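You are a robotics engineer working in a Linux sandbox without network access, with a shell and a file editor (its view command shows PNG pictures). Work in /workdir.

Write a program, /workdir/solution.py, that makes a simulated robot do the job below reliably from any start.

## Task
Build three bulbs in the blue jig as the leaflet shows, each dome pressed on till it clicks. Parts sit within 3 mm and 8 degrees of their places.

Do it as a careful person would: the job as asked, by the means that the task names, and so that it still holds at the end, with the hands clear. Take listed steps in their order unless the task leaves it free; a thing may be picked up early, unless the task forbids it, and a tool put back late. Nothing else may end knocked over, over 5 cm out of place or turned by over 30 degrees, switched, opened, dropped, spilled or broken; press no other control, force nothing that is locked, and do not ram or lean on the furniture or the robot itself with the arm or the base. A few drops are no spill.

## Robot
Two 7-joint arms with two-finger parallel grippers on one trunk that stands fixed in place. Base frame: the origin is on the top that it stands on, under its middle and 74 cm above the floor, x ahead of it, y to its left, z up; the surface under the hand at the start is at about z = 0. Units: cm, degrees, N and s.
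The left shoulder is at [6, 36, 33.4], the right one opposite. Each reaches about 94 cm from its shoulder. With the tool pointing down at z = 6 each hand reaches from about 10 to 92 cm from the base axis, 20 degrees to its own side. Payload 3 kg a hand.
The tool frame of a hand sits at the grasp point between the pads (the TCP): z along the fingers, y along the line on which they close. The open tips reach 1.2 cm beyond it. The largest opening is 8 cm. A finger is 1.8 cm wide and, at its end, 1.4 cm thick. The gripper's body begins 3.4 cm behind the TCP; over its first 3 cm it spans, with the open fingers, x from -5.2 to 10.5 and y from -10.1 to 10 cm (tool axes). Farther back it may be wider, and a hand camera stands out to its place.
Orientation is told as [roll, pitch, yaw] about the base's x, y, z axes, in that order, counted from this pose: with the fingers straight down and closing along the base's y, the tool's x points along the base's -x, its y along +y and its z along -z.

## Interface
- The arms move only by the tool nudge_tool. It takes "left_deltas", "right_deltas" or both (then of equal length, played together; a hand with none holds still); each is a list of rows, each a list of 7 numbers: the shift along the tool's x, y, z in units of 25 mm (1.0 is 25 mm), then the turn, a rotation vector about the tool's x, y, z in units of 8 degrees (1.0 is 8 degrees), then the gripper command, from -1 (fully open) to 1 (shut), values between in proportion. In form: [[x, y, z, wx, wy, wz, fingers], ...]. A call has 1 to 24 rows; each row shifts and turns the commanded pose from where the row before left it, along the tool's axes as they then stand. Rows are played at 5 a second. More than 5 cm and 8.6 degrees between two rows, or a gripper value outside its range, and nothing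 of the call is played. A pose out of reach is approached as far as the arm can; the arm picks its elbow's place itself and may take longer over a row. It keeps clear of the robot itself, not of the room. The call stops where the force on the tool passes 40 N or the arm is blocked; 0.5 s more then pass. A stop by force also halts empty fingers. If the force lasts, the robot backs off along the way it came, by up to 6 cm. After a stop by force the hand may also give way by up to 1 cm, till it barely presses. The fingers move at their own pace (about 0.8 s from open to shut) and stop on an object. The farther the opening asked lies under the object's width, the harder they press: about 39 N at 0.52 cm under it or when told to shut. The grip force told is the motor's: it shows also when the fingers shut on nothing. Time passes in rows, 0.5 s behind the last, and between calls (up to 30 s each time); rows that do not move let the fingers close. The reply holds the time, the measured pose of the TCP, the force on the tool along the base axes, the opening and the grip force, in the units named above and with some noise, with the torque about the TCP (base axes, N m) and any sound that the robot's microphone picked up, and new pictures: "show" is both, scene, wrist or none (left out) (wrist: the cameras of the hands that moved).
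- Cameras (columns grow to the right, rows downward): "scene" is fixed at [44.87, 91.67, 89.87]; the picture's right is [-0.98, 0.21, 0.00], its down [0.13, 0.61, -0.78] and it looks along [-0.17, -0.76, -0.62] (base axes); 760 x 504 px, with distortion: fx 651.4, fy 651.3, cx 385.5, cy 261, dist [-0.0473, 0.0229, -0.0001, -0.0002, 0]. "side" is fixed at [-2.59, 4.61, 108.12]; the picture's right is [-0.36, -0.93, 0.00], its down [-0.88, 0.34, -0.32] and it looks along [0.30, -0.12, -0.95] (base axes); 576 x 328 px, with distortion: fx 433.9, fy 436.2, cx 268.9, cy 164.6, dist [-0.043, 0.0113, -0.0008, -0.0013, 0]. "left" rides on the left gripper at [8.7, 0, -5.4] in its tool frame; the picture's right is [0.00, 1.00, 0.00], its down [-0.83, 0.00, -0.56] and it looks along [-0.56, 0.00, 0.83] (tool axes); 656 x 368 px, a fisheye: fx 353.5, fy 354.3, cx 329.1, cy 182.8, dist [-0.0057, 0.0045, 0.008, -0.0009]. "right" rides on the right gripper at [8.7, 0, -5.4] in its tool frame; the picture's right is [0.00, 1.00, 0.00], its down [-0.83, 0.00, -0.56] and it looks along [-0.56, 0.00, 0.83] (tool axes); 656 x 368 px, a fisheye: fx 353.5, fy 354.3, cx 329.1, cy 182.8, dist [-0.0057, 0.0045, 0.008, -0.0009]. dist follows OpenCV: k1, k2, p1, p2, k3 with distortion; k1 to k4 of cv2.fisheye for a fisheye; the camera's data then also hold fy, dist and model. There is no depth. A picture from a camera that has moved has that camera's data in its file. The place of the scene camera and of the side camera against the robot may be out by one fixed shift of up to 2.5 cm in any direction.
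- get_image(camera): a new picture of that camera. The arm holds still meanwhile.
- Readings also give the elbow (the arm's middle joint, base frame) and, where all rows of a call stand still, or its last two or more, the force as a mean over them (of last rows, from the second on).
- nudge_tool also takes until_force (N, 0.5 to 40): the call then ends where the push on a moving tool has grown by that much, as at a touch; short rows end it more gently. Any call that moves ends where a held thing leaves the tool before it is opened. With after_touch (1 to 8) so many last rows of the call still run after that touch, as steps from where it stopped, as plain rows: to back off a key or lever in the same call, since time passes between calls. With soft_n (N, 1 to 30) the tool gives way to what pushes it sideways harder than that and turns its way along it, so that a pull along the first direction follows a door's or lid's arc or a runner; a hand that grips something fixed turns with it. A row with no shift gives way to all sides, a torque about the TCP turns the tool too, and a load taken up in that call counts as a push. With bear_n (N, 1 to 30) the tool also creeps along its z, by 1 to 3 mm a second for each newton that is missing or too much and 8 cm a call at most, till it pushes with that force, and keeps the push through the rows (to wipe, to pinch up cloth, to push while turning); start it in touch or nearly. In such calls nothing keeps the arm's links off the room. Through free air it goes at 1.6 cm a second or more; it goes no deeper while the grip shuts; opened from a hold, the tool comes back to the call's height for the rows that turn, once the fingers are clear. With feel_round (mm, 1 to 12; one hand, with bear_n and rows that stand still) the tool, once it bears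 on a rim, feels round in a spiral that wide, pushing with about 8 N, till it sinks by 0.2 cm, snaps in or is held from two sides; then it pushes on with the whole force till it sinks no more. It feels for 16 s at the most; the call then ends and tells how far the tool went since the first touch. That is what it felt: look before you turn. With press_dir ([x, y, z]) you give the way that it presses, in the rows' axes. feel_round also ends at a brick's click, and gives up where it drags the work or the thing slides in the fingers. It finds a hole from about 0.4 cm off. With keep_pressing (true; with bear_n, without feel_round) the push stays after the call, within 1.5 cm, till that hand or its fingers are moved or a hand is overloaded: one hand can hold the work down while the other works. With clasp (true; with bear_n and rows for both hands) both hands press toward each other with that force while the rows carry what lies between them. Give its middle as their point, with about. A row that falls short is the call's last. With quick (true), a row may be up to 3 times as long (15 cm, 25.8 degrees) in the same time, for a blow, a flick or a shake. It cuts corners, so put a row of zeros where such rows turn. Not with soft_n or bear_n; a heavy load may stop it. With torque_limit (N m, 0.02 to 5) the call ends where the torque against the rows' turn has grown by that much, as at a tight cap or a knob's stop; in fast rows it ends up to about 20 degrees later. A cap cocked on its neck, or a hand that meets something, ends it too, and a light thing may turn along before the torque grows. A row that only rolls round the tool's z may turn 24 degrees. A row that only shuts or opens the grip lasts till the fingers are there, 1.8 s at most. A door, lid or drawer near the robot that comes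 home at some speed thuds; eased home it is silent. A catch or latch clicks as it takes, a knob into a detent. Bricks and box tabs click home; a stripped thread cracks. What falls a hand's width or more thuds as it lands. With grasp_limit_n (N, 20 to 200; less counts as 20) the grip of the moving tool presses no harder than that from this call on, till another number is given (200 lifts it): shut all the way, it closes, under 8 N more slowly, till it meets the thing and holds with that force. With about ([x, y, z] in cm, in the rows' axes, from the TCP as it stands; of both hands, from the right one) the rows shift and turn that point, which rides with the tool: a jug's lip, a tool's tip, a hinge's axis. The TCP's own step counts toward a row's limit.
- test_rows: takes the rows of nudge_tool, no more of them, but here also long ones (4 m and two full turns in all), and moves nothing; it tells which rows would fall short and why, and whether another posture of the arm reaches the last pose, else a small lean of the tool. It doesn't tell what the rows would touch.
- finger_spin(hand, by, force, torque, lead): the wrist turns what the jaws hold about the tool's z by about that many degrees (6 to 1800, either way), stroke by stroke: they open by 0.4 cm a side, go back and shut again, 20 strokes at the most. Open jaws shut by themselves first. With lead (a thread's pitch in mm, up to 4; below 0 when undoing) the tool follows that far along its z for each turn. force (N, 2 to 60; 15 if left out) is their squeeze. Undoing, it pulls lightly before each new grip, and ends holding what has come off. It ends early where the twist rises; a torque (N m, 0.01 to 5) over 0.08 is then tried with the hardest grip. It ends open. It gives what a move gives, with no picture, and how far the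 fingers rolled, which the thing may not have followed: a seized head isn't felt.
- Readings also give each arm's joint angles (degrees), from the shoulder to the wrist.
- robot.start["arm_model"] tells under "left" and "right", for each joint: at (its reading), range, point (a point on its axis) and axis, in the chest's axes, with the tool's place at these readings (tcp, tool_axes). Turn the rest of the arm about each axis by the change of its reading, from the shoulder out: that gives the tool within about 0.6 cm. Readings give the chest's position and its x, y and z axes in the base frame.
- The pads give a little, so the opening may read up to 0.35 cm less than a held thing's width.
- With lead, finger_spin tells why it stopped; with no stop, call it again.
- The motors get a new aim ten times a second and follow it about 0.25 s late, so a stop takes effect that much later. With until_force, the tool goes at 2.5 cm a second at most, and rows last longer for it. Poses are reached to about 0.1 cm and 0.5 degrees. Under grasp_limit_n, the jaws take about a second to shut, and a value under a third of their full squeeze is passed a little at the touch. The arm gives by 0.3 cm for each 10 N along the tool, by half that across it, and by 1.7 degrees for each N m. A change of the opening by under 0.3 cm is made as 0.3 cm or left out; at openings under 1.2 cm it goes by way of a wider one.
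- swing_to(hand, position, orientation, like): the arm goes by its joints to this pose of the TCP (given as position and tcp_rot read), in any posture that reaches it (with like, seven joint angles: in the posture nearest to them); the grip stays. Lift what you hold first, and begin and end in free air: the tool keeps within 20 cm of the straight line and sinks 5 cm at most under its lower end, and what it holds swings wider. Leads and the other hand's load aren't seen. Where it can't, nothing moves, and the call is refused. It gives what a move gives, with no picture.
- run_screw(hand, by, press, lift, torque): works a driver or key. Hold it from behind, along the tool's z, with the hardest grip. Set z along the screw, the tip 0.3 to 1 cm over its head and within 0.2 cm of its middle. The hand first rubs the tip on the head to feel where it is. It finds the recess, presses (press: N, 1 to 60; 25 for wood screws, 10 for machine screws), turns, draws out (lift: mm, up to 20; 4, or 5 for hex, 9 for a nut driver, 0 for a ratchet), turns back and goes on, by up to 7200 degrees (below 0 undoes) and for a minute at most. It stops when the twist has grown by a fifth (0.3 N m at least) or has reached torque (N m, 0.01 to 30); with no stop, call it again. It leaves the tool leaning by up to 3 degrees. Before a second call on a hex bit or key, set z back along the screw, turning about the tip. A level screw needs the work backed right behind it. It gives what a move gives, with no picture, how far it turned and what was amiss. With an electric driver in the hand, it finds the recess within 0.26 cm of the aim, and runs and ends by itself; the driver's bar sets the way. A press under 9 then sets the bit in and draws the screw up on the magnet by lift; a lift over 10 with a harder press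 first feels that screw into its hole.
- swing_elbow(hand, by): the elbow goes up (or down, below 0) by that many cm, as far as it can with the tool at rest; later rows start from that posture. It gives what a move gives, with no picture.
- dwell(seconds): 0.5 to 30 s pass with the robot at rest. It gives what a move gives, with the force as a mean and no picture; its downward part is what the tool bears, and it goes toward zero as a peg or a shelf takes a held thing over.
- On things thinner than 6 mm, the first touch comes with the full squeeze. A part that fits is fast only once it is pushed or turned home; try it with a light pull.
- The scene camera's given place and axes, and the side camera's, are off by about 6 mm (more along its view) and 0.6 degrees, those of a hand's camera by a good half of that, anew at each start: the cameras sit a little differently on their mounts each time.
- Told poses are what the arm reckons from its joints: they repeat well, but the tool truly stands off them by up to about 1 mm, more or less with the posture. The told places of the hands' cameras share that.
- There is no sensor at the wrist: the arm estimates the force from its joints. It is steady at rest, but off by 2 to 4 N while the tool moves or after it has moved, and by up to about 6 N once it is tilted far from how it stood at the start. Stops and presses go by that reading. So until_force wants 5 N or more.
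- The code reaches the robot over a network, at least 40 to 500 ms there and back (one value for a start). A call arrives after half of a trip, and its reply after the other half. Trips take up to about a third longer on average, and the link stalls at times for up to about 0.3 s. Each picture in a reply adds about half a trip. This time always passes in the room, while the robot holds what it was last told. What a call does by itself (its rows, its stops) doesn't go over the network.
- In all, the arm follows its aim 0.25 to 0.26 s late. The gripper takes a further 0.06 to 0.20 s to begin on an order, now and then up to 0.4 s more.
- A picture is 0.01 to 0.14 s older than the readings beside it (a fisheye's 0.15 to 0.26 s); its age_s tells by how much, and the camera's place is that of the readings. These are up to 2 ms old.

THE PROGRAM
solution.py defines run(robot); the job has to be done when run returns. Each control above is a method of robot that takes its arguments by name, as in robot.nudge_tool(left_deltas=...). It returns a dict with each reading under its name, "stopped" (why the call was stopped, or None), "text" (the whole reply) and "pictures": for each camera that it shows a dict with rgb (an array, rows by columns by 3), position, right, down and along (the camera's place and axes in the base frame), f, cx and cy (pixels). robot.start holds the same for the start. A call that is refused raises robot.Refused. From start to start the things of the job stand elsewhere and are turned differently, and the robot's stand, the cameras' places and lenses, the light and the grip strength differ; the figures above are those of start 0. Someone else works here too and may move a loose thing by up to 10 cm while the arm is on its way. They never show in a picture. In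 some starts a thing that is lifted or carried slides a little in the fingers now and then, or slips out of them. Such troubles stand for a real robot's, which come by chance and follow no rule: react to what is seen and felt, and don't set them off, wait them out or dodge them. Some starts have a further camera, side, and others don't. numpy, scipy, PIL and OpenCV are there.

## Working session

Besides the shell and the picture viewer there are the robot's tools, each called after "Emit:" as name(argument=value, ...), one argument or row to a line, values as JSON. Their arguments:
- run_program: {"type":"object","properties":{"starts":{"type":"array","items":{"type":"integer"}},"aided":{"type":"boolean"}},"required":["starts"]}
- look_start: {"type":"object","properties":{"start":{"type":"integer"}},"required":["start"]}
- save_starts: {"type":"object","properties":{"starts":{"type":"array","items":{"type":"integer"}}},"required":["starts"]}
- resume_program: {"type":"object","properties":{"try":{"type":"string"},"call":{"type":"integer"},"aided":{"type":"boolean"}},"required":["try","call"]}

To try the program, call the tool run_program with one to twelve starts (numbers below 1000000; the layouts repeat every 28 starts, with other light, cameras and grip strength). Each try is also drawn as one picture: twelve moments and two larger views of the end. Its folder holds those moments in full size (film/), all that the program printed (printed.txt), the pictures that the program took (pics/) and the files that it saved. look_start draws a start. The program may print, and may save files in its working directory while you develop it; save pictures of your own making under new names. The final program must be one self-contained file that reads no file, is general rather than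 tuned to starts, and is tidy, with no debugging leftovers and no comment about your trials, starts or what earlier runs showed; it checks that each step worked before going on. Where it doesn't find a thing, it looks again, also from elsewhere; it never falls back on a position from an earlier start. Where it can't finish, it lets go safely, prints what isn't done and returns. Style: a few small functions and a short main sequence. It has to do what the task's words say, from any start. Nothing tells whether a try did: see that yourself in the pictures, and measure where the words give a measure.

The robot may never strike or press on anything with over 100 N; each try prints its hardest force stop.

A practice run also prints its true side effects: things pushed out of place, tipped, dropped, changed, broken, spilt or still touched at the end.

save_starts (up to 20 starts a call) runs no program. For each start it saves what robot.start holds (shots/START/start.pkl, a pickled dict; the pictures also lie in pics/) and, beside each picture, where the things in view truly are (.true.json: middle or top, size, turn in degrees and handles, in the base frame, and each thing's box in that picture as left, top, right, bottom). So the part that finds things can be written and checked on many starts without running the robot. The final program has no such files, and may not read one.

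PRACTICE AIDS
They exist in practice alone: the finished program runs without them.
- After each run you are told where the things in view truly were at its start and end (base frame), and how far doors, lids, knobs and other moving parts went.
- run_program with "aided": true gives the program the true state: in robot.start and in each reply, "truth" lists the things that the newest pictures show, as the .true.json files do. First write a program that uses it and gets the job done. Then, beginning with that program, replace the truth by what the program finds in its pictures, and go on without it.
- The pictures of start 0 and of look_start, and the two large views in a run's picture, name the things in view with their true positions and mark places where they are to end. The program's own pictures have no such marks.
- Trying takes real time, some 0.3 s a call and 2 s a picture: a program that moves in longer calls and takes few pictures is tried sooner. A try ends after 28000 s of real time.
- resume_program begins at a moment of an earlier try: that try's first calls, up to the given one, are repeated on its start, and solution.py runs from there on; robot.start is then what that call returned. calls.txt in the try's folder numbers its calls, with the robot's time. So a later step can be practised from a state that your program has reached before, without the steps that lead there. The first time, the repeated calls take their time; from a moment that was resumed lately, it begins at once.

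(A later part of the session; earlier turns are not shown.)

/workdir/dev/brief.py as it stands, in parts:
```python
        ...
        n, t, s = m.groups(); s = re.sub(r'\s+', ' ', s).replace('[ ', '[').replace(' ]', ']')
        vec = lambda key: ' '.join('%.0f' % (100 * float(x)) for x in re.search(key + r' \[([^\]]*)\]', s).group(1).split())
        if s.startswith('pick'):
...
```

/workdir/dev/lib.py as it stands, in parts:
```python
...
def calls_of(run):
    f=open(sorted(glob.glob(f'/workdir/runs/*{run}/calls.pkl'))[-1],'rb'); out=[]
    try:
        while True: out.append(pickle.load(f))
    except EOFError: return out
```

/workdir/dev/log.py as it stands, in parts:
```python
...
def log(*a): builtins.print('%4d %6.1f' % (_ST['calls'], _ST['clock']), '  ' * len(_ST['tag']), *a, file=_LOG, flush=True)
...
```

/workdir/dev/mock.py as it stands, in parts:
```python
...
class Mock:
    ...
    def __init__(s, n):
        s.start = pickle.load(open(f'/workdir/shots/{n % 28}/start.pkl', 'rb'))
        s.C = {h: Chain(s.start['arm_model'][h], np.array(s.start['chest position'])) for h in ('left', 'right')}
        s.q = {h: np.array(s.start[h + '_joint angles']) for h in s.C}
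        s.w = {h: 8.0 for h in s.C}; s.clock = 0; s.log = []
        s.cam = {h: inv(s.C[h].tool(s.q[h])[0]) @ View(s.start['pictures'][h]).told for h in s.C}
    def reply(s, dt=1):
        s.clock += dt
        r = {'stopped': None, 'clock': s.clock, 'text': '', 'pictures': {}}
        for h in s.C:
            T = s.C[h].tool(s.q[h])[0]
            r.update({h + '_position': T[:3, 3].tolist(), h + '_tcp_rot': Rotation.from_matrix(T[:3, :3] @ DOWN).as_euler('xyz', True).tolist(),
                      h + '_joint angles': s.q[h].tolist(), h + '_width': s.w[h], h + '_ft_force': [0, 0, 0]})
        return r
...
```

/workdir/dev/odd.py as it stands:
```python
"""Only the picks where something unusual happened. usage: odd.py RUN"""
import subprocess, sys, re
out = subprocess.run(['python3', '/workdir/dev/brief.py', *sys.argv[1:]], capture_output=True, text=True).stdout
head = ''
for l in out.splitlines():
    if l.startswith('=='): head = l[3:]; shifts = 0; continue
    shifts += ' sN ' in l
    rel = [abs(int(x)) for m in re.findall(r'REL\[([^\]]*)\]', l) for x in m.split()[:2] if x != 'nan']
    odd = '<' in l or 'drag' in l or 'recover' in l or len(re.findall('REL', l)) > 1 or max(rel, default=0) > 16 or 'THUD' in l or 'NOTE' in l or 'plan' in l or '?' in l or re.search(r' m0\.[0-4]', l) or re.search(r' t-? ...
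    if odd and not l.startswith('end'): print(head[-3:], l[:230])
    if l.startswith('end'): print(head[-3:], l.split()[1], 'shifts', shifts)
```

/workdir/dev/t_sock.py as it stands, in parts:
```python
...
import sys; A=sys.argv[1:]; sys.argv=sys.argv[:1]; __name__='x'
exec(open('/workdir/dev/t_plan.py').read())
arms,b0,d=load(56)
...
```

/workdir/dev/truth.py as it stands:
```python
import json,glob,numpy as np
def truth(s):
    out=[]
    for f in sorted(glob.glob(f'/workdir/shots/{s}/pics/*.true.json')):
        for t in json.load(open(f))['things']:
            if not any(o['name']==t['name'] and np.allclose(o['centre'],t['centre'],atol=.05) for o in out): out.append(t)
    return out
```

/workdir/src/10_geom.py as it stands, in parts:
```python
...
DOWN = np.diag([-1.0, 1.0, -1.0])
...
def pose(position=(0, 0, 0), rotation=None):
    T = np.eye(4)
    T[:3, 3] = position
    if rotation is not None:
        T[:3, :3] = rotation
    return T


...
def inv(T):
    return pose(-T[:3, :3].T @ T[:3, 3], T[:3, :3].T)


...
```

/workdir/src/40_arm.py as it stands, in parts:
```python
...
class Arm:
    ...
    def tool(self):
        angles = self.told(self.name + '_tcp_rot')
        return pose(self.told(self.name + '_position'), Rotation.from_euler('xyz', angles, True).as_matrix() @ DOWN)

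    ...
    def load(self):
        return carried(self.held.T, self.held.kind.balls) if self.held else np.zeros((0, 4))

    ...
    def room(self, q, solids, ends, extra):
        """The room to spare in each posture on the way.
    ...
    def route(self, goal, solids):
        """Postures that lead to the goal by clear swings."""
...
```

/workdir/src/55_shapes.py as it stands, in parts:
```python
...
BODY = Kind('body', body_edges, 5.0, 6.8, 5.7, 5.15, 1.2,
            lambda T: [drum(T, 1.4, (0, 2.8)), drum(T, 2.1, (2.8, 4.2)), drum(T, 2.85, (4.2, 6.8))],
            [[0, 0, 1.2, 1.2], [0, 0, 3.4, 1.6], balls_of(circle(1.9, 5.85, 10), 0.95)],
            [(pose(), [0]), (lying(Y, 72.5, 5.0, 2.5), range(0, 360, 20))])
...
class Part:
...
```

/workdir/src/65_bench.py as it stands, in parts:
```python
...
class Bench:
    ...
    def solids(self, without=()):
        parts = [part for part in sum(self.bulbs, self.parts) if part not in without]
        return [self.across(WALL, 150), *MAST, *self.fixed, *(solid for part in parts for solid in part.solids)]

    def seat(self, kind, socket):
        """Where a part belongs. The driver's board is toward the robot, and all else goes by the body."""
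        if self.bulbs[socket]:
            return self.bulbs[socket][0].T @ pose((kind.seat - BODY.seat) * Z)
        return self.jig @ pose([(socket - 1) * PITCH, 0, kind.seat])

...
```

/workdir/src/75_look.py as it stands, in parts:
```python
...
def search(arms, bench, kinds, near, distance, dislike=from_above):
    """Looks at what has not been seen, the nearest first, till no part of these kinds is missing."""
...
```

Emit:
run_program(
  starts=[183,184,185,187,188,189,190,192,208,210,214,229],
  aided=true,
)

```text
start 183: the program ran to its end; ended at 978 s after 564 calls; force stops 0; side effects: none; picture: runs/029_start183/film.png
truly, at the start (base frame, cm): bulb body middle [4.8, -22.1, 3.4], turned 52.0 degrees; bulb driver middle [30.3, -15.9, 2.1], turned 157.0 degrees; diode plate middle [22.2, -64.9, 0.7], turned 102.0 degrees; bulb body middle [40.7, -30.0, 3.4], turned -29.0 degrees; bulb driver middle [20.9, -30.8, 1.5], turned 111.0 degrees; diode plate middle [20.0, -81.8, 0.7], turned -143.0 degrees; bulb body middle [23.1, 3.6, 3.4], turned -117.0 degrees; bulb driver middle [31.6, -7.1, 2.1], turned 131.0 degrees; diode plate middle [47.6, -71.3, 0.7], turned -100.0 degrees; opal dome middle [31.0, -63.2, 2.1], turned 109.0 degrees; opal dome middle [4.2, -56.8, 2.1], turned 95.0 degrees; opal dome middle [47.8, -54.9, 2.1], turned -60.0 degrees; leaflet middle [58.9, -24.8, 13.3], turned -92.0 degrees
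truly, at the end (base frame, cm): bulb body middle [29.2, -37.9, 4.6], turned 91.0 degrees; diode plate middle [29.2, -29.2, 7.8], turned 163.0 degrees; bulb body middle [29.2, -29.2, 4.6], turned -89.0 degrees; bulb driver middle [29.2, -37.9, 5.5], turned -89.0 degrees; diode plate middle [29.2, -46.8, 7.8], turned -55.0 degrees; bulb body middle [29.2, -46.8, 4.6], turned 89.0 degrees; bulb driver middle [29.2, -46.8, 5.5], turned -91.0 degrees; diode plate middle [29.2, -38.0, 7.8], turned -70.0 degrees; opal dome middle [29.2, -46.8, 9.4], turned 140.0 degrees; opal dome middle [29.2, -37.9, 9.4], turned 156.0 degrees; opal dome middle [29.2, -29.2, 9.4], turned -29.0 degrees

start 184: the program ran to its end; ended at 961 s after 572 calls; force stops 0; side effects: none; picture: runs/029_start184/film.png
truly, at the start (base frame, cm): bulb body middle [41.3, -26.1, 3.4], turned 100.0 degrees; bulb driver middle [53.1, -10.6, 1.5], turned -151.0 degrees; diode plate middle [24.5, -61.8, 0.7], turned 41.0 degrees; bulb body middle [3.7, -17.2, 3.4], turned -53.0 degrees; bulb driver middle [32.6, -16.2, 2.1], turned 172.0 degrees; diode plate middle [42.0, -44.6, 0.7], turned -86.0 degrees; bulb body middle [33.7, -36.8, 3.4], turned -28.0 degrees; bulb driver middle [17.4, -31.5, 1.5], turned -160.0 degrees; diode plate middle [23.1, -78.2, 0.7], turned 129.0 degrees; opal dome middle [42.8, -67.7, 2.1], turned 92.0 degrees; opal dome middle [20.7, -88.8, 2.1], turned 65.0 degrees; opal dome middle [9.7, -54.3, 2.1], turned -133.0 degrees
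truly, at the end (base frame, cm): bulb body middle [29.2, -34.2, 4.6], turned 91.0 degrees; bulb body middle [29.2, -51.8, 4.6], turned -89.0 degrees; diode plate middle [29.1, -34.2, 7.8], turned -53.0 degrees; bulb body middle [29.2, -43.0, 4.6], turned -91.0 degrees; bulb driver middle [29.2, -51.7, 5.5], turned -90.0 degrees; diode plate middle [29.2, -51.7, 7.8], turned 126.0 degrees; opal dome middle [29.2, -34.2, 9.4], turned 154.0 degrees; opal dome middle [29.2, -43.0, 9.4], turned 66.0 degrees; opal dome middle [29.2, -51.8, 9.4], turned -132.0 degrees

start 185: the program ran to its end; ended at 803 s after 424 calls; force stops 0; side effects: none; picture: runs/029_start185/film.png
truly, at the start (base frame, cm): bulb body middle [12.8, -1.1, 3.4], turned -117.0 degrees; bulb driver middle [16.7, 7.4, 1.5], turned 8.0 degrees; diode plate middle [12.6, -17.9, 0.7], turned 159.0 degrees; bulb body middle [34.3, 31.2, 2.0], turned 26.0 degrees; bulb driver middle [10.9, 14.1, 1.5], turned 10.0 degrees; diode plate middle [16.2, -9.8, 0.7], turned 167.0 degrees; bulb body middle [38.8, -2.3, 3.4], turned -133.0 degrees; bulb driver middle [13.4, 10.0, 1.5], turned -10.0 degrees; diode plate middle [19.0, -48.0, 0.7], turned -129.0 degrees; opal dome middle [39.0, -18.4, 2.1], turned -38.0 degrees; opal dome middle [38.9, -40.0, 2.1], turned 93.0 degrees; opal dome middle [52.2, -49.3, 2.1], turned 179.0 degrees; leaflet middle [61.5, -8.7, 13.3], turned -91.0 degrees; scrap tray middle [32.2, 46.0, 1.5], turned -90.0 degrees
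truly, at the end (base frame, cm): bulb body middle [29.2, -4.2, 4.6], turned -91.0 degrees; bulb driver middle [29.2, -4.2, 5.5], turned -91.0 degrees; diode plate middle [29.1, -13.0, 7.8], turned -173.0 degrees; bulb body middle [29.2, -21.8, 4.6], turned -91.0 degrees; bulb driver middle [29.3, -21.8, 5.5], turned -91.0 degrees; diode plate middle [29.2, -4.2, 7.8], turned -163.0 degrees; bulb body middle [29.2, -13.0, 4.6], turned -92.0 degrees; bulb driver middle [29.2, -13.0, 5.5], turned -91.0 degrees; diode plate middle [29.3, -21.7, 7.8], turned -131.0 degrees; opal dome middle [29.2, -13.0, 9.4], turned 50.0 degrees; opal dome middle [29.2, -4.2, 9.4], turned 152.0 degrees; opal dome middle [29.2, -21.8, 9.4], turned -152.0 degrees

start 187: the program ran to its end; ended at 812 s after 457 calls; force stops 0; side effects: none; picture: runs/029_start187/film.png
truly, at the start (base frame, cm): bulb body middle [3.7, -15.8, 3.4], turned 148.0 degrees; bulb driver middle [33.0, 1.7, 1.5], turned -175.0 degrees; diode plate middle [48.4, -71.1, 0.7], turned 179.0 degrees; bulb body middle [9.8, -2.7, 3.4], turned -65.0 degrees; bulb driver middle [41.4, -15.3, 1.5], turned -84.0 degrees; diode plate middle [22.7, -61.0, 0.7], turned -131.0 degrees; bulb body middle [26.2, -28.3, 3.4], turned 116.0 degrees; bulb driver middle [43.5, -36.9, 1.5], turned -107.0 degrees; diode plate middle [20.5, -78.6, 0.7], turned 115.0 degrees; opal dome middle [41.9, -48.9, 2.1], turned 101.0 degrees; opal dome middle [36.5, -79.1, 2.1], turned 112.0 degrees; opal dome middle [35.8, -63.3, 2.1], turned 49.0 degrees; leaflet middle [58.2, -32.5, 13.3], turned -93.0 degrees; scrap tray middle [32.2, 16.0, 1.5], turned -90.0 degrees
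truly, at the end (base frame, cm): bulb body middle [29.2, -34.2, 4.6], turned 89.0 degrees; bulb driver middle [29.2, -43.0, 5.5], turned -94.0 degrees; diode plate middle [29.2, -43.0, 7.8], turned -155.0 degrees; bulb body middle [29.2, -51.8, 4.6], turned -90.0 degrees; diode plate middle [29.2, -34.1, 7.8], turned -43.0 degrees; bulb body middle [29.2, -43.0, 4.6], turned 86.0 degrees; diode plate middle [29.2, -51.8, 7.8], turned 115.0 degrees; opal dome middle [29.2, -43.0, 9.4], turned 96.0 degrees; opal dome middle [29.2, -34.2, 9.4], turned -129.0 degrees; opal dome middle [29.2, -51.8, 9.4], turned -11.0 degrees

start 188: the program ran to its end; ended at 665 s after 372 calls; force stops 0; side effects: none; picture: runs/029_start188/film.png
truly, at the start (base frame, cm): bulb body middle [21.9, 19.1, 3.4], turned 178.0 degrees; bulb driver middle [37.8, 7.6, 1.5], turned 46.0 degrees; diode plate middle [30.0, -49.9, 0.7], turned 4.0 degrees; bulb body middle [39.4, -27.6, 3.4], turned -104.0 degrees; bulb driver middle [39.4, -5.6, 1.5], turned 89.0 degrees; diode plate middle [18.1, -28.7, 0.7], turned -106.0 degrees; bulb body middle [15.4, 5.7, 3.4], turned -112.0 degrees; bulb driver middle [24.4, 1.4, 2.1], turned -107.0 degrees; diode plate middle [26.6, -72.3, 0.7], turned -180.0 degrees; opal dome middle [14.6, -16.8, 2.1], turned -165.0 degrees; opal dome middle [44.5, -50.5, 2.1], turned 110.0 degrees; leaflet middle [60.4, -10.5, 13.3], turned -85.0 degrees
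truly, at the end (base frame, cm): bulb body middle [26.8, 23.0, 3.4], turned 42.0 degrees; bulb driver middle [37.8, 7.6, 1.5], turned 46.0 degrees; diode plate middle [30.0, -49.9, 0.7], turned 4.0 degrees; bulb body middle [29.2, -14.2, 4.6], turned -90.0 degrees; bulb driver middle [39.4, -5.6, 1.5], turned 89.0 degrees; diode plate middle [46.1, 21.1, 0.7], turned -105.0 degrees; bulb body middle [29.2, -31.8, 4.6], turned 90.0 degrees; bulb driver middle [24.4, 1.4, 2.1], turned -107.0 degrees; diode plate middle [26.6, -72.3, 0.7], turned -180.0 degrees; opal dome middle [14.6, -16.8, 2.1], turned -165.0 degrees; opal dome middle [44.5, -50.5, 2.1], turned 110.0 degrees
Not finished, as no body can be brought into the jig: socket 1 lacks its driver, plate, dome; socket 2 lacks its body, driver, plate, dome; socket 3 lacks its driver, plate, dome.

start 189: the program ran to its end; ended at 758 s after 445 calls; force stops 0; side effects: none; picture: runs/029_start189/film.png
truly, at the start (base frame, cm): bulb body middle [24.9, 28.9, 3.4], turned -130.0 degrees; bulb driver middle [29.7, 46.3, 2.1], turned 179.0 degrees; diode plate middle [38.8, 6.0, 0.7], turned -122.0 degrees; bulb body middle [39.2, 26.3, 3.4], turned 174.0 degrees; bulb driver middle [10.0, 47.3, 1.5], turned -151.0 degrees; diode plate middle [48.5, -3.2, 0.7], turned -53.0 degrees; bulb body middle [18.0, 17.6, 3.4], turned -79.0 degrees; bulb driver middle [9.2, 55.7, 1.5], turned -109.0 degrees; diode plate middle [12.3, -0.2, 0.7], turned 168.0 degrees; opal dome middle [21.1, 4.2, 2.1], turned -166.0 degrees; opal dome middle [31.9, -5.4, 2.1], turned 92.0 degrees; opal dome middle [50.0, -14.5, 2.1], turned 145.0 degrees; leaflet middle [57.0, 25.8, 13.3], turned -88.0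 degrees; scrap tray middle [32.2, 76.0, 1.5], turned -90.0 degrees
truly, at the end (base frame, cm): bulb body middle [29.2, 8.2, 4.6], turned -90.0 degrees; bulb driver middle [29.2, 8.2, 5.5], turned -90.0 degrees; diode plate middle [29.1, 8.2, 7.8], turned -121.0 degrees; bulb body middle [29.2, 25.8, 4.6], turned -90.0 degrees; bulb driver middle [29.2, 17.0, 5.5], turned -90.0 degrees; diode plate middle [29.1, 25.8, 7.8], turned -26.0 degrees; bulb body middle [29.2, 17.0, 4.6], turned -90.0 degrees; bulb driver middle [29.2, 25.8, 5.5], turned -90.0 degrees; diode plate middle [29.1, 17.0, 7.8], turned 78.0 degrees; opal dome middle [29.2, 8.2, 9.4], turned -166.0 degrees; opal dome middle [29.2, 17.0, 9.4], turned 92.0 degrees; opal dome middle [29.2, 25.8, 9.4], turned -154.0 degrees

start 190: the program ran to its end; ended at 687 s after 442 calls; force stops 0; side effects: none; picture: runs/029_start190/film.png
truly, at the start (base frame, cm): bulb body middle [43.7, 21.2, 3.4], turned -109.0 degrees; bulb driver middle [26.0, 20.7, 2.1], turned 126.0 degrees; diode plate middle [40.0, -18.5, 0.7], turned -35.0 degrees; bulb body middle [23.2, -15.1, 3.4], turned 78.0 degrees; bulb driver middle [22.7, 1.0, 1.5], turned 155.0 degrees; diode plate middle [28.7, -31.9, 0.7], turned -180.0 degrees; bulb body middle [23.6, 13.6, 4.0], turned -172.0 degrees; bulb driver middle [29.5, 13.2, 2.1], turned -40.0 degrees; diode plate middle [19.0, -63.2, 0.7], turned 133.0 degrees; opal dome middle [43.5, -35.8, 2.1], turned -89.0 degrees; opal dome middle [3.9, -51.1, 2.1], turned 3.0 degrees; opal dome middle [35.9, -49.4, 2.1], turned -145.0 degrees; leaflet middle [61.0, -13.5, 13.3], turned -87.0 degrees
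truly, at the end (base frame, cm): bulb body middle [29.2, -21.8, 4.6], turned -91.0 degrees; bulb driver middle [29.2, -21.8, 5.5], turned -90.0 degrees; diode plate middle [29.1, -13.0, 7.8], turned 55.0 degrees; bulb body middle [29.2, -13.0, 4.6], turned 90.0 degrees; diode plate middle [29.2, -21.8, 7.8], turned -90.0 degrees; bulb body middle [29.2, -4.2, 4.6], turned 91.0 degrees; diode plate middle [29.2, -4.2, 7.8], turned -75.0 degrees; opal dome middle [29.2, -4.2, 9.4], turned -27.0 degrees; opal dome middle [29.2, -21.8, 9.4], turned -148.0 degrees; opal dome middle [29.2, -13.0, 9.4], turned -56.0 degrees

start 192: the program ran to its end; ended at 1105 s after 639 calls; force stops 0; side effects: none; picture: runs/029_start192/film.png
truly, at the start (base frame, cm): bulb body middle [42.9, 19.5, 3.4], turned -34.0 degrees; bulb driver middle [10.7, 19.6, 1.5], turned -134.0 degrees; diode plate middle [16.0, -16.7, 0.7], turned 126.0 degrees; bulb body middle [24.3, -2.3, 3.4], turned 74.0 degrees; bulb driver middle [12.6, -7.6, 1.5], turned 43.0 degrees; diode plate middle [42.1, -14.0, 0.7], turned -38.0 degrees; bulb body middle [23.4, 11.4, 2.0], turned 16.0 degrees; bulb driver middle [17.6, 24.8, 1.5], turned -137.0 degrees; diode plate middle [24.0, -33.0, 0.7], turned -172.0 degrees; opal dome middle [25.0, -24.5, 2.1], turned -85.0 degrees; opal dome middle [39.0, 2.0, 2.1], turned -48.0 degrees; opal dome middle [40.7, -34.3, 2.1], turned -95.0 degrees; leaflet middle [59.1, 3.2, 13.3], turned -90.0 degrees; scrap tray middle [32.2, 56.0, 1.5], turned -90.0 degrees
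truly, at the end (base frame, cm): bulb body middle [29.2, -3.0, 4.6], turned -89.0 degrees; bulb driver middle [29.2, -3.0, 5.5], turned -88.0 degrees; diode plate middle [29.2, -2.9, 7.8], turned 161.0 degrees; bulb body middle [29.2, -11.8, 4.6], turned 91.0 degrees; bulb driver middle [29.2, 5.8, 5.5], turned -90.0 degrees; diode plate middle [29.1, -11.8, 7.8], turned -65.0 degrees; bulb body middle [29.2, 5.8, 4.6], turned -90.0 degrees; bulb driver middle [29.2, -11.8, 5.5], turned -90.0 degrees; diode plate middle [29.2, 5.8, 7.8], turned -113.0 degrees; opal dome middle [29.2, -3.0, 9.4], turned -84.0 degrees; opal dome middle [29.2, -11.8, 9.4], turned 42.0 degrees; opal dome middle [29.2, 5.8, 9.4], turned -64.0 degrees

start 208: the program ran to its end; ended at 1049 s after 530 calls; force stops 0; side effects: none; picture: runs/029_start208/film.png
truly, at the start (base frame, cm): bulb body middle [37.7, 6.5, 3.4], turned 11.0 degrees; bulb driver middle [8.7, 7.8, 1.5], turned -138.0 degrees; diode plate middle [29.5, -34.8, 0.7], turned 118.0 degrees; bulb body middle [50.0, 16.3, 3.4], turned 78.0 degrees; bulb driver middle [28.7, 10.9, 2.1], turned 135.0 degrees; diode plate middle [11.4, -47.6, 0.7], turned -59.0 degrees; bulb body middle [18.7, -10.8, 3.4], turned 22.0 degrees; bulb driver middle [23.3, -15.9, 0.8], turned 2.0 degrees; diode plate middle [19.2, -25.5, 0.7], turned 77.0 degrees; opal dome middle [30.8, -60.4, 2.1], turned -134.0 degrees; opal dome middle [36.7, -23.6, 2.1], turned 139.0 degrees; opal dome middle [27.7, -50.1, 2.1], turned -180.0 degrees; leaflet middle [54.7, -17.5, 13.3], turned -97.0 degrees
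truly, at the end (base frame, cm): bulb body middle [29.2, -13.0, 4.6], turned -89.0 degrees; diode plate middle [29.2, -4.2, 7.8], turned 149.0 degrees; bulb body middle [29.2, -4.2, 4.6], turned 90.0 degrees; diode plate middle [29.2, -13.0, 7.8], turned 62.0 degrees; bulb body middle [29.2, -21.8, 4.6], turned -90.0 degrees; diode plate middle [29.2, -21.8, 7.8], turned 136.0 degrees; opal dome middle [29.2, -21.8, 9.4], turned -14.0 degrees; opal dome middle [29.2, -13.0, 9.4], turned 110.0 degrees; opal dome middle [29.2, -4.2, 9.4], turned -60.0 degrees

start 210: the program ran to its end; ended at 710 s after 417 calls; force stops 0; side effects: none; picture: runs/029_start210/film.png
truly, at the start (base frame, cm): bulb body middle [13.6, 10.5, 3.4], turned -155.0 degrees; bulb driver middle [35.2, 44.0, 1.5], turned -71.0 degrees; diode plate middle [11.7, 2.0, 0.7], turned -97.0 degrees; bulb body middle [26.7, 34.7, 4.0], turned 171.0 degrees; bulb driver middle [40.1, -8.0, 1.5], turned 145.0 degrees; diode plate middle [34.9, -20.9, 0.7], turned -27.0 degrees; bulb body middle [37.5, 17.7, 3.4], turned 179.0 degrees; bulb driver middle [39.9, -0.9, 1.5], turned -178.0 degrees; diode plate middle [16.0, -19.3, 0.7], turned 93.0 degrees; opal dome middle [7.4, -19.8, 2.1], turned -169.0 degrees; opal dome middle [9.9, -9.0, 2.1], turned -91.0 degrees; opal dome middle [33.4, -7.8, 2.1], turned 144.0 degrees; leaflet middle [54.2, 3.7, 13.3], turned -91.0 degrees; scrap tray middle [27.2, 61.0, 1.5], turned -90.0 degrees
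truly, at the end (base frame, cm): bulb body middle [24.2, 10.8, 4.6], turned -89.0 degrees; bulb driver middle [24.3, -6.7, 5.5], turned -90.0 degrees; diode plate middle [24.2, 10.7, 7.8], turned 116.0 degrees; bulb body middle [24.2, 2.0, 4.6], turned 90.0 degrees; bulb driver middle [24.2, 2.0, 5.5], turned -90.0 degrees; diode plate middle [24.2, 2.0, 7.8], turned -27.0 degrees; bulb body middle [24.2, -6.8, 4.6], turned 90.0 degrees; bulb driver middle [24.2, 10.8, 5.5], turned -89.0 degrees; diode plate middle [24.2, -6.7, 7.8], turned 93.0 degrees; opal dome middle [24.2, 10.8, 9.4], turned -108.0 degrees; opal dome middle [24.2, 2.0, 9.4], turned -121.0 degrees; opal dome middle [24.2, -6.8, 9.4], turned 114.0 degrees; frosted lens middle [24.2, 88.0, 11.2], turned -90.0 degrees

start 214: the program ran to its end; ended at 867 s after 518 calls; force stops 0; side effects: none; picture: runs/029_start214/film.png
truly, at the start (base frame, cm): bulb body middle [21.3, -25.4, 4.0], turned 171.0 degrees; bulb driver middle [28.5, -48.0, 1.5], turned 138.0 degrees; diode plate middle [35.4, -65.8, 0.7], turned 107.0 degrees; bulb body middle [36.6, -50.2, 3.4], turned 8.0 degrees; bulb driver middle [22.0, -32.3, 2.1], turned 19.0 degrees; diode plate middle [18.4, -88.4, 0.7], turned 113.0 degrees; bulb body middle [8.1, -61.0, 3.4], turned 117.0 degrees; bulb driver middle [29.8, -53.1, 1.5], turned 153.0 degrees; diode plate middle [33.7, -100.2, 0.7], turned -82.0 degrees; opal dome middle [15.9, -74.9, 2.1], turned 2.0 degrees; opal dome middle [27.2, -107.9, 2.1], turned 83.0 degrees; opal dome middle [5.2, -90.0, 2.1], turned -10.0 degrees; leaflet middle [55.1, 28.0, 13.3], turned -90.0 degrees; scrap tray middle [27.2, 1.0, 1.5], turned -90.0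 degrees
truly, at the end (base frame, cm): bulb body middle [24.2, -58.0, 4.6], turned -90.0 degrees; bulb driver middle [24.2, -66.8, 5.5], turned -90.0 degrees; diode plate middle [24.2, -66.8, 7.8], turned -164.0 degrees; bulb body middle [24.2, -49.2, 4.6], turned -89.0 degrees; bulb driver middle [24.2, -49.2, 5.5], turned -89.0 degrees; diode plate middle [24.2, -58.0, 7.8], turned 110.0 degrees; bulb body middle [24.2, -66.8, 4.6], turned 90.0 degrees; bulb driver middle [24.2, -58.0, 5.5], turned -90.0 degrees; diode plate middle [24.1, -49.2, 7.8], turned -24.0 degrees; opal dome middle [24.2, -66.8, 9.4], turned 65.0 degrees; opal dome middle [24.2, -49.2, 9.4], turned 85.0 degrees; opal dome middle [24.2, -58.0, 9.4], turned -10.0 degrees

start 229: the program ran to its end; ended at 1356 s after 610 calls; force stops 0; side effects: none; picture: runs/029_start229/film.png
truly, at the start (base frame, cm): bulb body middle [33.1, 26.3, 3.4], turned -43.0 degrees; bulb driver middle [31.0, -3.7, 1.5], turned -27.0 degrees; diode plate middle [46.0, -52.9, 0.7], turned 176.0 degrees; bulb body middle [8.0, -14.3, 3.4], turned 58.0 degrees; bulb driver middle [19.1, 22.4, 2.1], turned 50.0 degrees; diode plate middle [36.4, -51.3, 0.7], turned 94.0 degrees; bulb body middle [2.2, 17.5, 3.4], turned -175.0 degrees; bulb driver middle [35.8, -1.0, 1.5], turned 153.0 degrees; diode plate middle [5.3, -23.0, 0.7], turned 170.0 degrees; opal dome middle [38.6, -25.4, 2.1], turned 163.0 degrees; opal dome middle [36.1, -34.8, 2.1], turned -164.0 degrees; opal dome middle [19.0, -57.9, 2.1], turned 136.0 degrees; leaflet middle [56.3, -16.3, 13.3], turned -91.0 degrees
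truly, at the end (base frame, cm): bulb body middle [24.2, -18.0, 4.6], turned -94.0 degrees; bulb driver middle [24.2, -18.0, 5.5], turned -94.0 degrees; diode plate middle [24.2, -18.1, 7.8], turned -158.0 degrees; bulb body middle [24.2, -9.2, 4.6], turned 89.0 degrees; bulb driver middle [24.2, -26.8, 5.5], turned -90.0 degrees; diode plate middle [24.1, -9.2, 7.8], turned -178.0 degrees; bulb body middle [24.2, -26.8, 4.6], turned 90.0 degrees; bulb driver middle [24.2, -9.2, 5.5], turned -91.0 degrees; diode plate middle [24.1, -26.9, 7.8], turned 135.0 degrees; opal dome middle [24.2, -18.0, 9.4], turned 158.0 degrees; opal dome middle [24.2, -9.2, 9.4], turned -166.0 degrees; opal dome middle [24.2, -26.8, 9.4], turned -45.0 degrees
```

```bash
cd /workdir; python3 dev/odd.py 029 | cut -c1-200; python3 dev/brief.py 029 188 | cut -c1-260
```

```text
183 147 l body (5,-22) sN c17.3 m0.49 !-0.05 t0
183 172 r body (12,-12) s1 c8.4 m0.88 REL[2 0 -14] !1.05 t-6 <the body doesn't sit right> recover put_aside RR m0.85 !-0.11 search t-6
183 316 r driver (46,8) s1 c7.3 RR m0.90 REL[-17 3 13] !z8.18 p-0.02
183 401 r plate (20,-82) s2 c5.5 <the fingers have missed the plate> recover search <the plate is gone> recover search
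183 502 r dome (4,-57) s1 c9.5 !z6.61 BLOCKED <something is in the way to the dome> recover search
183 977.8s shifts 2
184 173 r body (12,-13) s2 c6.8 R !9.62 LEFT THE recover search
184 194 l body (16,-10) sN c25.4 m0.41 !0.86
184 961.5s shifts 5
185 88 l body (13,-1) s0 c3.6 m0.88 REL[1 2 -6] !1.09 t0 <the body is gone> recover search
185 803.0s shifts 1
187 88 r body (26,-28) s1 c6.5 m0.84 REL[3 4 -2] !1.10 t-4 t-32
187 144 r body (10,-3) s2 c7.6 NO <there is no clear way> recover search t0
187 243 r driver (46,-1) s0 c7.8 RR m0.93 REL[-17 2 6] !z8.16 p-0.04
187 812.1s shifts 1
188 115 r body (15,6) s2 c5.7 RR m0.81 REL[7 3 -11] !1.16 t-6 <the body doesn't sit right> recover put_aside RR m0.87 !-0.03 search <the body is gone> recover search t-7
188 173 r body (46,-69) s2 c5.0 RR m0.83 REL[-0 -1 -6] !1.12 t1 <the body is gone> recover search
188 212 r body (25,22) sN c18.3 !9.56 LEFT THE <the body has slipped out of the fingers> recover search search search
188 664.9s shifts 2
189 86 r body (25,29) s2 c4.0 m0.84 REL[11 -0 -14] !1.08 t0 t-5
189 165 l driver (10,47) sN c20.4 R m0.47 !-0.01
189 191 r driver (20,-13) s1 c5.4 RRR m0.90 REL[-30 10 24] !z8.18 p-0.02
189 758.1s shifts 2
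190 89 l body (23,-15) s1 c1.5 m0.85 REL[1 2 -0] !1.13 t-1 t7
190 284 l plate (29,-32) s2 c4.0 <the fingers have missed the plate> recover search <the plate is gone> recover search
190 686.5s shifts 1
192 64 l driver (12,-8) sN c6.4 m0.99 !-0.06 <the body is gone> recover search t-34
192 125 r body (19,-13) sN c17.7 RR m0.47 plan34s plan17s
192 233 r body (46,-49) s2 c4.5 NO recover put_aside m0.89 !-0.07 search t0
192 255 r body (46,-53) s2 c4.5 NO recover put_aside m0.87 !-0.04 search tNone tNone tNone tNone tNone <the body can't be made out> recover search t0
192 295 r body (46,-53) s2 c4.4 NO recover put_aside m0.87 !-0.04 search t0
192 1104.9s shifts 7
208  search <the body is gone> recover search plan23s plan22s
208 136 l body (15,-2) sN c13.3 m0.33 !0.88
208 1048.6s shifts 6
210 110 l body (37,18) s2 c2.1 m0.84 REL[1 -6 -4] !1.19 t0 t-9
210 709.9s shifts 1
214 105 l driver (22,-32) sN c14.3 m0.60 !0.00 t8
214 132 r body (37,-50) s2 c5.1 NO recover put_aside m0.83 !-0.05 search t-63
214 187 r body (29,-88) s0 c5.0 RR m0.81 REL[6 8 -12] !1.13 t1 t-9
214 867.1s shifts 3
229 87 l body (8,-14) s0 c2.0 m0.82 REL[-0 0 -6] !1.18 t-1 <the body is gone> recover search t-43
229 121 r body (33,26) s1 c5.6 RRR m0.83 REL[1 5 1] !1.18 t-4 NO drag !z7.15 <the body can't be made out> recover search
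229 177 r body (-5,25) sN c16.1 NO <there is no clear way> recover search
229 184 r body (-5,25) sN c15.4 NO <there is no clear way> recover search
229 191 l body (-5,25) sN c18.2 NO <there is no clear way> recover search
229 196 r body (-5,25) sN c19.5 NO <there is no clear way> recover search drag NO <there is no clear way> recover search
229 240 l body (41,26) s2 c4.2 m0.73 REL[2 -3 -13] !1.21 t5 <the body doesn't sit right> recover put_aside m0.66 !0.02 search t4
229 386 l driver (41,14) s2 c4.3 m0.90 REL[-18 -3 8] !z8.24 p-0.10
229 1355.9s shifts 8
== 029_start188
 NO search
62 l plate (18,-29) sN c9.5 m0.66 !-0.08 t76
89 l body (39,-28) s0 c1.9 m0.84 REL[7 -3 -7] !1.17 t1 t69
115 r body (15,6) s2 c5.7 RR m0.81 REL[7 3 -11] !1.16 t-6 <the body doesn't sit right> recover put_aside RR m0.87 !-0.03 search <the body is gone> recover search t-7
173 r body (46,-69) s2 c5.0 RR m0.83 REL[-0 -1 -6] !1.12 t1 <the body is gone> recover search
212 r body (25,22) sN c18.3 !9.56 LEFT THE <the body has slipped out of the fingers> recover search search search
end 664.9s real 739 cpu 125
```

```bash
cd /workdir && grep -A14 -E "^ *212 .*pick" runs/029_start188/log.txt | sed -E 's/ +/ /g' | cut -c1-190; grep -E "^ *(21[5-9]|22[0-2]) " runs/029_start188/trace.txt | sed -E 's/ +/ /g' | cut -c1-170; cat dev/lib.py | grep -E "^def " ; python3 - <<'EOF'
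import pickle,glob,re
for f in sorted(glob.glob('/workdir/runs/029_start188/v*.pkl'))[40:56]:
    d=pickle.load(open(f,'rb'))
    print(f[-7:-4],d['tag'][-20:],[ (t['centre'],t.get('tilt'),t.get('yaw')) for t in d['truth'] if 'body' in t['name'] and t['centre'][1]>5])
EOF
```

```text
 212 391.3 pick <plan right <body [25.19 21.77 0.88] yaw36 tilt71.9 m0.75 d23> cost18.3 sockNone goal[11.68 17.71 0.88] g[-106. 0. 146.]>
 217 408.9 pic 36 r T[26.43 22.63 10.2 ][ 0.1 0.2 -144. ]
 217 408.9 REFIT body True moved [-0. 0.01 -0.03] err [ 0.01 -0.02 -0.12] tilt 72.5/72 yaw 36/147.0
 221 417.8 ! row 6 the held thing left the tool; the comma [26.43 22.63 10.15] w 0.45 foot 9.56
 221 417.8 STUCK the body has slipped out of the fingers
 221 417.8 recover 
 223 420.3 search [body driver plate dome] [26.43 22.63 10.15] 36
 229 433.2 pic 37 l T[29.31 19.75 28.34][ 10.4 33.3 -33.9]
 232 436.8 pic 38 l T[49.93 23.4 28.31][ 4.9 34.3 -15.6]
 235 441.4 pic 39 l T[ 30.35 -11.58 28.3 ][ 18.8 31. -60.8]
 240 451.1 pic 40 l T[-2.93 22.2 28.27][ 43.2 13.3 -140. ]
 247 467.4 pic 41 r T[ 23.93 -23.6 28.27][-10.4 33.2 33.3]
 250 471.8 pic 42 r T[50.6 -9.89 28.26][-9.4 33.4 29.5]
 253 476.6 pic 43 r T[ 16.67 -12.15 28.27][-19.8 30.3 63.8]
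 256 482.5 pic 44 r T[49.96 13.6 28.27][-22.7 28.7 74.1]
 215 407.8 pick r swing off4 T[26.43 22.67 10.23][ 0. 0.3 -143.9] w4.98 F [-1. 1. 2.] [ 64. 31. 7. 111. -6. 38. -141.] 
 216 408.9 pick r dwell T[26.43 22.63 10.2 ][ 0.1 0.2 -144. ] w4.98 F [-1. 2. 2.] 
 217 408.9 pick r get_i T[26.43 22.63 10.2 ][ 0.1 0.2 -144. ] w4.98 F [-1. 2. 2.] 
 218 409.7 pick r nudge n1 g5.00 T[26.43 22.62 10.19][ -0.5 -0.2 -144. ] w4.98 F [-1. 1. 2.] 
 219 413.8 pick r nudge n9 g5.00 until=8 T[26.42 22.69 1.46][ -0.5 -0.2 -144. ] w4.98 F [-2. 1. 0.] 
 220 415.9 pick r nudge n1 g0.00 grasp=25 T[26.43 22.7 1.44][ -1. -0.5 -143.9] w2.09 F [-2. 0. 1.] 
 221 417.8 pick r nudge n6 g0.00 T[26.43 22.63 10.15][ -0.8 -0.2 -144. ] w0.45 F [0. 2. 2.] stopped in row 6 ( 
 222 419.3 recover r dwell T[26.43 22.63 10.16][ -0.9 -0.3 -144. ] w0.00 F [0. 3. 1.] 
def loadview(f, off=None):
def draw(view, pts, centre=None, size=200, s=4, gain=1.0, col=None):
def sheet(ims, cols, out='/workdir/dev/m1.png'):
def mkview(d, off=None):
def loadview(f, off=None): return mkview(pickle.load(open(f, 'rb')), off)
def show_edges(v, shape, T, size=260, s=2.5, gain=1.0, centre=None):
def things(d):
def runview(run, n, mount=True):
def calls_of(run):
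041 recover/search [([26.8, 23.0, 3.4], 180, 42.0)]
042 recover/search [([26.8, 23.0, 3.4], 180, 42.0)]
043 recover/search [([26.8, 23.0, 3.4], 180, 42.0)]
044 recover/search [([26.8, 23.0, 3.4], 180, 42.0)]
045 recover/search [([26.8, 23.0, 3.4], 180, 42.0)]
046 recover/search [([26.8, 23.0, 3.4], 180, 42.0)]
047 recover/search [([26.8, 23.0, 3.4], 180, 42.0)]
048 recover/search [([26.8, 23.0, 3.4], 180, 42.0)]
049 search [([26.8, 23.0, 3.4], 180, 42.0)]
050 search [([26.8, 23.0, 3.4], 180, 42.0)]
051 search [([26.8, 23.0, 3.4], 180, 42.0)]
052 search [([26.8, 23.0, 3.4], 180, 42.0)]
053 search [([26.8, 23.0, 3.4], 180, 42.0)]
054 search [([26.8, 23.0, 3.4], 180, 42.0)]
055 search [([26.8, 23.0, 3.4], 180, 42.0)]
056 search [([26.8, 23.0, 3.4], 180, 42.0)]
```

```bash
cd /workdir && cat > dev/t_drop.py <<'EOF'
"""every slip-out: kind, height, and how the thing came to rest"""
import pickle,glob,sys,numpy as np
from collections import Counter
n=0; C=Counter()
for run in sorted(glob.glob('/workdir/runs/0[2-9]*')):
    if run[14:17] in ('027','020','025') or (len(sys.argv)>1 and run[14:17] not in sys.argv[1:]): continue
    try: f=open(run+'/calls.pkl','rb')
    except Exception: continue
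    calls=[]
    while True:
        try: calls.append(pickle.load(f))
        except Exception: break
    n+=1
    def th(r):
        t=r.get('truth'); return (t['things'] if isinstance(t,dict) else t) or []
    for i,(c,a,r) in enumerate(calls):
        if 'left the' in str(r.get('stopped')):
            arm=a.get('hand') or ('left' if 'left_deltas' in a else 'right'); p=np.array(r[arm+'_position'])
            before={t['name']+str(np.round(t['centre'])) for k in range(0,i) for t in th(calls[k][2])}
            new=[]
            for k in range(i+1,min(i+60,len(calls))):
                for t in th(calls[k][2]):
                    key=t['name']+str(np.round(t['centre']))
                    if key not in before and not new and np.linalg.norm(np.array(t['centre'])-p)<45 and t['name'][:4] in('bulb','diod','opal'): new.append((t['name'][5:],t['centre'],t.get('tilt')))
            print(run[14:],i,c[:5],'z%.0f'%p[2],p[:2].round(),new)
print(n,'runs')
EOF
python3 dev/t_drop.py
```

```text
021_start109 184 nudge z11 [ 29. -21.] [('body', [29.1, -21.9, 8.3], 2)]
021_start109 359 swing z20 [29. 14.] [(' plate', [28.1, 12.1, 1.3], 0)]
022_start113 219 nudge z10 [27. 22.] [('body', [30.4, 26.0, 2.0], 73)]
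022_start128 183 nudge z10 [ 12. -13.] [('body', [12.0, -13.2, 7.7], 1)]
024_start138 313 nudge z10 [ 25. -35.] [(' plate', [24.7, -35.3, 9.3], 0)]
026_start170 220 swing z16 [39. 19.] [('driver', [38.6, 18.6, 1.5], 0)]
026_start172 149 nudge z10 [16. -9.] [('body', [17.0, -3.7, 2.4], 66)]
026_start172 219 swing z10 [ 44. -51.] [('body', [49.6, -44.5, 2.0], 72)]
026_start173 149 nudge z10 [33. 26.] [('body', [30.2, 30.3, 2.0], 72)]
026_start173 151 nudge z11 [33. 26.] [('body', [26.2, -17.4, 11.7], 7)]
029_start184 185 swing z16 [ 16. -12.] [('body', [17.9, -7.6, 2.0], 72)]
029_start188 220 nudge z10 [26. 23.] [('body', [26.8, 23.0, 3.4], 180)]
72 runs
```

```bash
cd /workdir && grep -h "NO ROUTE" runs/029_*/log.txt | sed -E 's/ +/ /g; s/\.[0-9]+//g' | cut -c1-150; echo; grep -c "NO ROUTE" runs/02[2346]_*/log.txt | grep -v ":0" | tr '\n' ' '; python3 - <<'EOF'
import pickle,glob
d=pickle.load(open(glob.glob('/workdir/shots/0/start.pkl')[0],'rb')); print(d['arm_model']['right']['range'])
EOF
sed -n 1,25p dev/t_plan.py
```

```text
 147 287 NO ROUTE right [-82. -9 1 104 0 65. -0] [-28 62 80 159 -71 49 -55] [ 15 -92 54 9 -2 10]
 28 49 NO ROUTE right [-76 -10 -2 105 -0 64 0] [-35 13 77 150 153 -29 -53. ] [ 15 -92 54 28 -20 13]
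 241 482 NO ROUTE right [-13 6 -4 152 1 20 8] [-60 83 87 160 -90 83 -5] [ 45 -49 10 29 -11 11]
 263 516 NO ROUTE right [-16 8 -6 149 3. 21 19] [-60 83 87 160 -90 83 24] [ 45 -53 10 29 -11 11]
 303 568 NO ROUTE right [-26 8 3 149 -1 22 23] [-60 83 87 160 -90 83 54] [ 46 -53 10 29 -11 11]
 142 291 NO ROUTE right [-130 74. 85 159 -88 73 -24] [-48 -3 -11 163 -1 19 -13] [ 36 -50 10 24 -66 11]
 29 62 NO ROUTE right [-76 -10. -3 105. -0 65. 0] [-21 10 78 151 158 -28 -59. ] [ 16 -92 54 22 -16 13]
 147 316 NO ROUTE right [ 11 2 32 150 -1 61 1] [-11 -73 106 97 31 73 -65. ] [ 27 -15 12 -7 22 13]
 180 414 NO ROUTE right [-77 -10. -2 105. -0 65 0] [ 67 34 16 116 -119 -16 76] [ 15 -92 54 -1 19 10]
 187 445 NO ROUTE right [-77 -10. -2 105. -0 65 0] [ 73 32 8 119 -105 -18 -117] [ 15 -92 54 -1 19 10]
 192 471 NO ROUTE left [-130 19 -89. 155 7 69 -23. ] [ 63 -6 30 170 35 60 8] [-8 17 13 -1 19 10]
 199 498 NO ROUTE right [-77 -10 -2 105. -0 65. 0] [ 40 44 44 119 -131 -4 -105] [ 15 -92 54 -1 19 10]
 206 523 NO ROUTE right [-77 -10 -2 105. -0 65. 0] [ 35 54 66 117 -64 56 47] [ 15 -92 54 -2 20 10]

runs/022_start114/log.txt:2 runs/022_start117/log.txt:1 runs/022_start118/log.txt:3 runs/022_start120/log.txt:3 runs/022_start127/log.txt:1 runs/022_start128/log.txt:12 runs/023_start131/log.txt:1 runs/023_start132/log.txt:2 runs/024_start138/log.txt:2 runs/024_start141/log.txt:1 runs/024_start147/log.txt:1 runs/024_start160/log.txt:1 runs/026_start167/log.txt:1 runs/026_start169/log.txt:1 runs/026_start173/log.txt:1 [[-164.0, 164.0], [-99.0, 99.0], [-164.0, 164.0], [6.0, 174.0], [-164.0, 164.0], [-33.0, 179.0], [-209.0, 119.0]]
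exec(open('/workdir/dev/lib.py').read()); exec(open('/workdir/dev/mock.py').read()); exec(open('/workdir/dev/truth.py').read())
KN={k.name:k for k in KINDS}
def load(s,name='bench'):
    f=sorted(glob.glob(f'/workdir/runs/*_start{s}/{name}.pkl'))[-1]
    d=pickle.load(open(f,'rb')); b=Bench()
    for k in 'jig tray fixed screens seen'.split(): setattr(b,k,d[k])
    b.origin=pose(b.jig[:3,3])
    b.parts=[Part(KN[n],T,m,dd) for n,T,m,dd in d['parts']]
    b.bulbs=[[Part(KN[n],T,m,dd) for n,T,m,dd in bu] for bu in d.get('bulbs',[[],[],[]])]
    if abs(b.fixed[4][1][0]-14.6)<.01: b.fixed[4:5]=[box(b.jig, (-12.5, 12.5), (-3, 3), (0, JIG_TOP)),*[drum(b.jig @ pose(x * X), 0.5, (0, 0.55)) for x in (-13.55, 13.55)]]
    b.fixed.append(box(b.jig, (-14.7, 14.7), (-1.15, 1.15), (0, 0.32)))
    m=Mock(s); reading=dict(m.start)
    arms=L,R=Arm(m,reading,'left'),Arm(m,reading,'right'); L.other,R.other=R,L
    for a in arms: a.park(Bench().solids()); a.calibrated=True
    return arms,b,d
def desc(p): return '%s c%.1f s%s lean%.0f'%(p.arm.name[0],p.cost,p.socket if p.socket is not None else p.goal[:2,3].round(),np.degrees(np.arccos(-(p.part.T@p.grasp.tool)[2,2])))
if __name__=='__main__':
  for s in map(int,sys.argv[1:]):
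    arms,b,d=load(s); out=[]; t0=time.process_time()
    for kind in KINDS:
      for _ in range(12):
        if not b.open_sockets(kind): break
        t=time.process_time()
        p=choose_plan(arms,b,kind); dt=time.process_time()-t; dt=' %.0fs'%dt if dt>8 else ''
        if p is None:
```

```bash
cd /workdir && sed -n 1,40p dev/mock.py | cut -c1-170; cat > dev/t_route.py <<'EOF'
"""replay the NO ROUTE cases offline (fixed things + bodies in the jig, no loose parts)"""
import sys,re; A=sys.argv[1:]; sys.argv=sys.argv[:1]; __name__='x'
exec(open('/workdir/dev/t_plan.py').read())
def cases():
  for f in sorted(glob.glob('/workdir/runs/02[2-9]*/log.txt')+glob.glob('/workdir/runs/03*/log.txt')):
    if '027_' in f: continue
    s=int(re.search(r'start(\d+)',f)[1])
    for l in open(f):
        if 'NO ROUTE' in l:
            v=[np.array(x.split(),float) for x in re.findall(r'\[([^\]]*)\]',l)]
            yield s,int(l.split()[0]),'left' in l,v[0],v[1],f.replace('log.txt','')
def setup(s,n,left,q0,run):
    arms,b,d=load(s); arm=arms[0 if left else 1]
    calls=calls_of(run.split('/')[-2]); r=calls[n-1][2]
    for a in arms:
        for k in ('_joint angles','_width','_position','_tcp_rot'): a.reading[a.name+k]=r[a.name+k]
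    t=[th for c in calls[:n] for th in [c[2].get('truth')] if th]
    if 5.3<arm.width<5.9: arm.held=Part(BODY,inv(pose([0,0,6.35],DOWN)))
    b.parts=[]; b.bulbs=[[Part(BODY,b.seat(BODY,i))]*(i<2 and n>100) for i in range(3)]
    return arms,arm,b
if 'run' in A:
  for s,n,left,q0,q1,run in cases():
    arms,arm,b=setup(s,n,left,q0,run); t=time.process_time()
    ends=np.array([arm.joints,q1]); room=arm.room(ends,b.solids(),arm.chain.tool(ends)[:,:3,3],0)
    try: res=len(arm.route(q1,b.solids()))
    except Stuck: res='NO'
    print(s,n,arm.name[0],'w%.1f'%arm.width,q0.round().astype(int),q1.round().astype(int),room.round(1),res,'%.0fs'%(time.process_time()-t),flush=True)
EOF
grep -A6 "def calls_of" dev/lib.py; timeout 560 python3 dev/t_route.py run 2>&1 | sed -E 's/ +/ /g'
```

```text
# kinematic stand-in for the robot
class Mock:
    class Refused(Exception): pass
    def __init__(s, n):
        s.start = pickle.load(open(f'/workdir/shots/{n % 28}/start.pkl', 'rb'))
        s.C = {h: Chain(s.start['arm_model'][h], np.array(s.start['chest position'])) for h in ('left', 'right')}
        s.q = {h: np.array(s.start[h + '_joint angles']) for h in s.C}
        s.w = {h: 8.0 for h in s.C}; s.clock = 0; s.log = []
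        s.cam = {h: inv(s.C[h].tool(s.q[h])[0]) @ View(s.start['pictures'][h]).told for h in s.C}
    def reply(s, dt=1):
        s.clock += dt
        r = {'stopped': None, 'clock': s.clock, 'text': '', 'pictures': {}}
        for h in s.C:
            T = s.C[h].tool(s.q[h])[0]
            r.update({h + '_position': T[:3, 3].tolist(), h + '_tcp_rot': Rotation.from_matrix(T[:3, :3] @ DOWN).as_euler('xyz', True).tolist(),
                      h + '_joint angles': s.q[h].tolist(), h + '_width': s.w[h], h + '_ft_force': [0, 0, 0]})
        return r
    def swing_to(s, hand, position, orientation, like):
        T = pose(position, Rotation.from_euler('xyz', orientation, True).as_matrix() @ DOWN)
        q, ok = s.C[hand].follow(like, T)
        if not ok[0]: raise s.Refused('mock')
        dt = 1.3 + np.abs(q[0] - s.q[hand]).max() / 50
        s.q[hand] = q[0]; s.log.append('swing'); return s.reply(dt)
    def nudge_tool(s, left_deltas=None, right_deltas=None, **kw):
        for h, rows in (('left', left_deltas), ('right', right_deltas)):
            if rows is None: continue
            T = s.C[h].tool(s.q[h])[0]
            for r in rows:
                r = np.array(r); assert np.linalg.norm(r[:3]) <= 2.001 and np.linalg.norm(r[3:6]) * 8 <= 8.6
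                T = T @ twist(np.r_[r[:3] * 2.5, r[3:6] * 8]); s.q[h] = s.C[h].follow(s.q[h], T)[0][0]; s.w[h] = 4 - 4 * r[6]
        s.log.append('nudge'); return s.reply(0.6 + 0.2 * len(rows or left_deltas))
    def dwell(s, seconds): return s.reply(seconds)
    def get_image(s, camera):
        r = s.reply(0.1); T = s.C[camera].tool(s.q[camera])[0] @ s.cam[camera]; s.log.append('pic')
        r['pictures'] = {camera: dict(s.start['pictures'][camera], position=T[:3, 3], right=T[:3, 0], down=T[:3, 1], along=T[:3, 2])}
        return r
def calls_of(run):
    f=open(sorted(glob.glob(f'/workdir/runs/*{run}/calls.pkl'))[-1],'rb'); out=[]
    try:
        while True: out.append(pickle.load(f))
    except EOFError: return out
114 359 r w0.0 [ 46 -56 98 160 42 81 -50] [-80 -10 0 105 0 65 0] [1.1 6.5] NO 2s
114 366 r w0.0 [ 46 -56 98 160 42 81 -50] [-80 -10 0 105 0 65 0] [1.1 6.5] NO 2s
117 125 r w5.7 [ 20 68 78 124 -78 68 89] [ 101 12 -64 152 -154 -25 59] [ 2.3 -3.3] NO 2s
Traceback (most recent call last):
 File "/workdir/dev/t_route.py", line 23, in <module>
 arms,arm,b=setup(s,n,left,q0,run); t=time.process_time()
 ~~~~~^^^^^^^^^^^^^^^^^
 File "/workdir/dev/t_route.py", line 16, in setup
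 for k in ('_joint angles','_width','_position','_tcp_rot'): a.reading[a.name+k]=r[a.name+k]
 ~^^^^^^^^^^
KeyError: 'left_joint angles'
```

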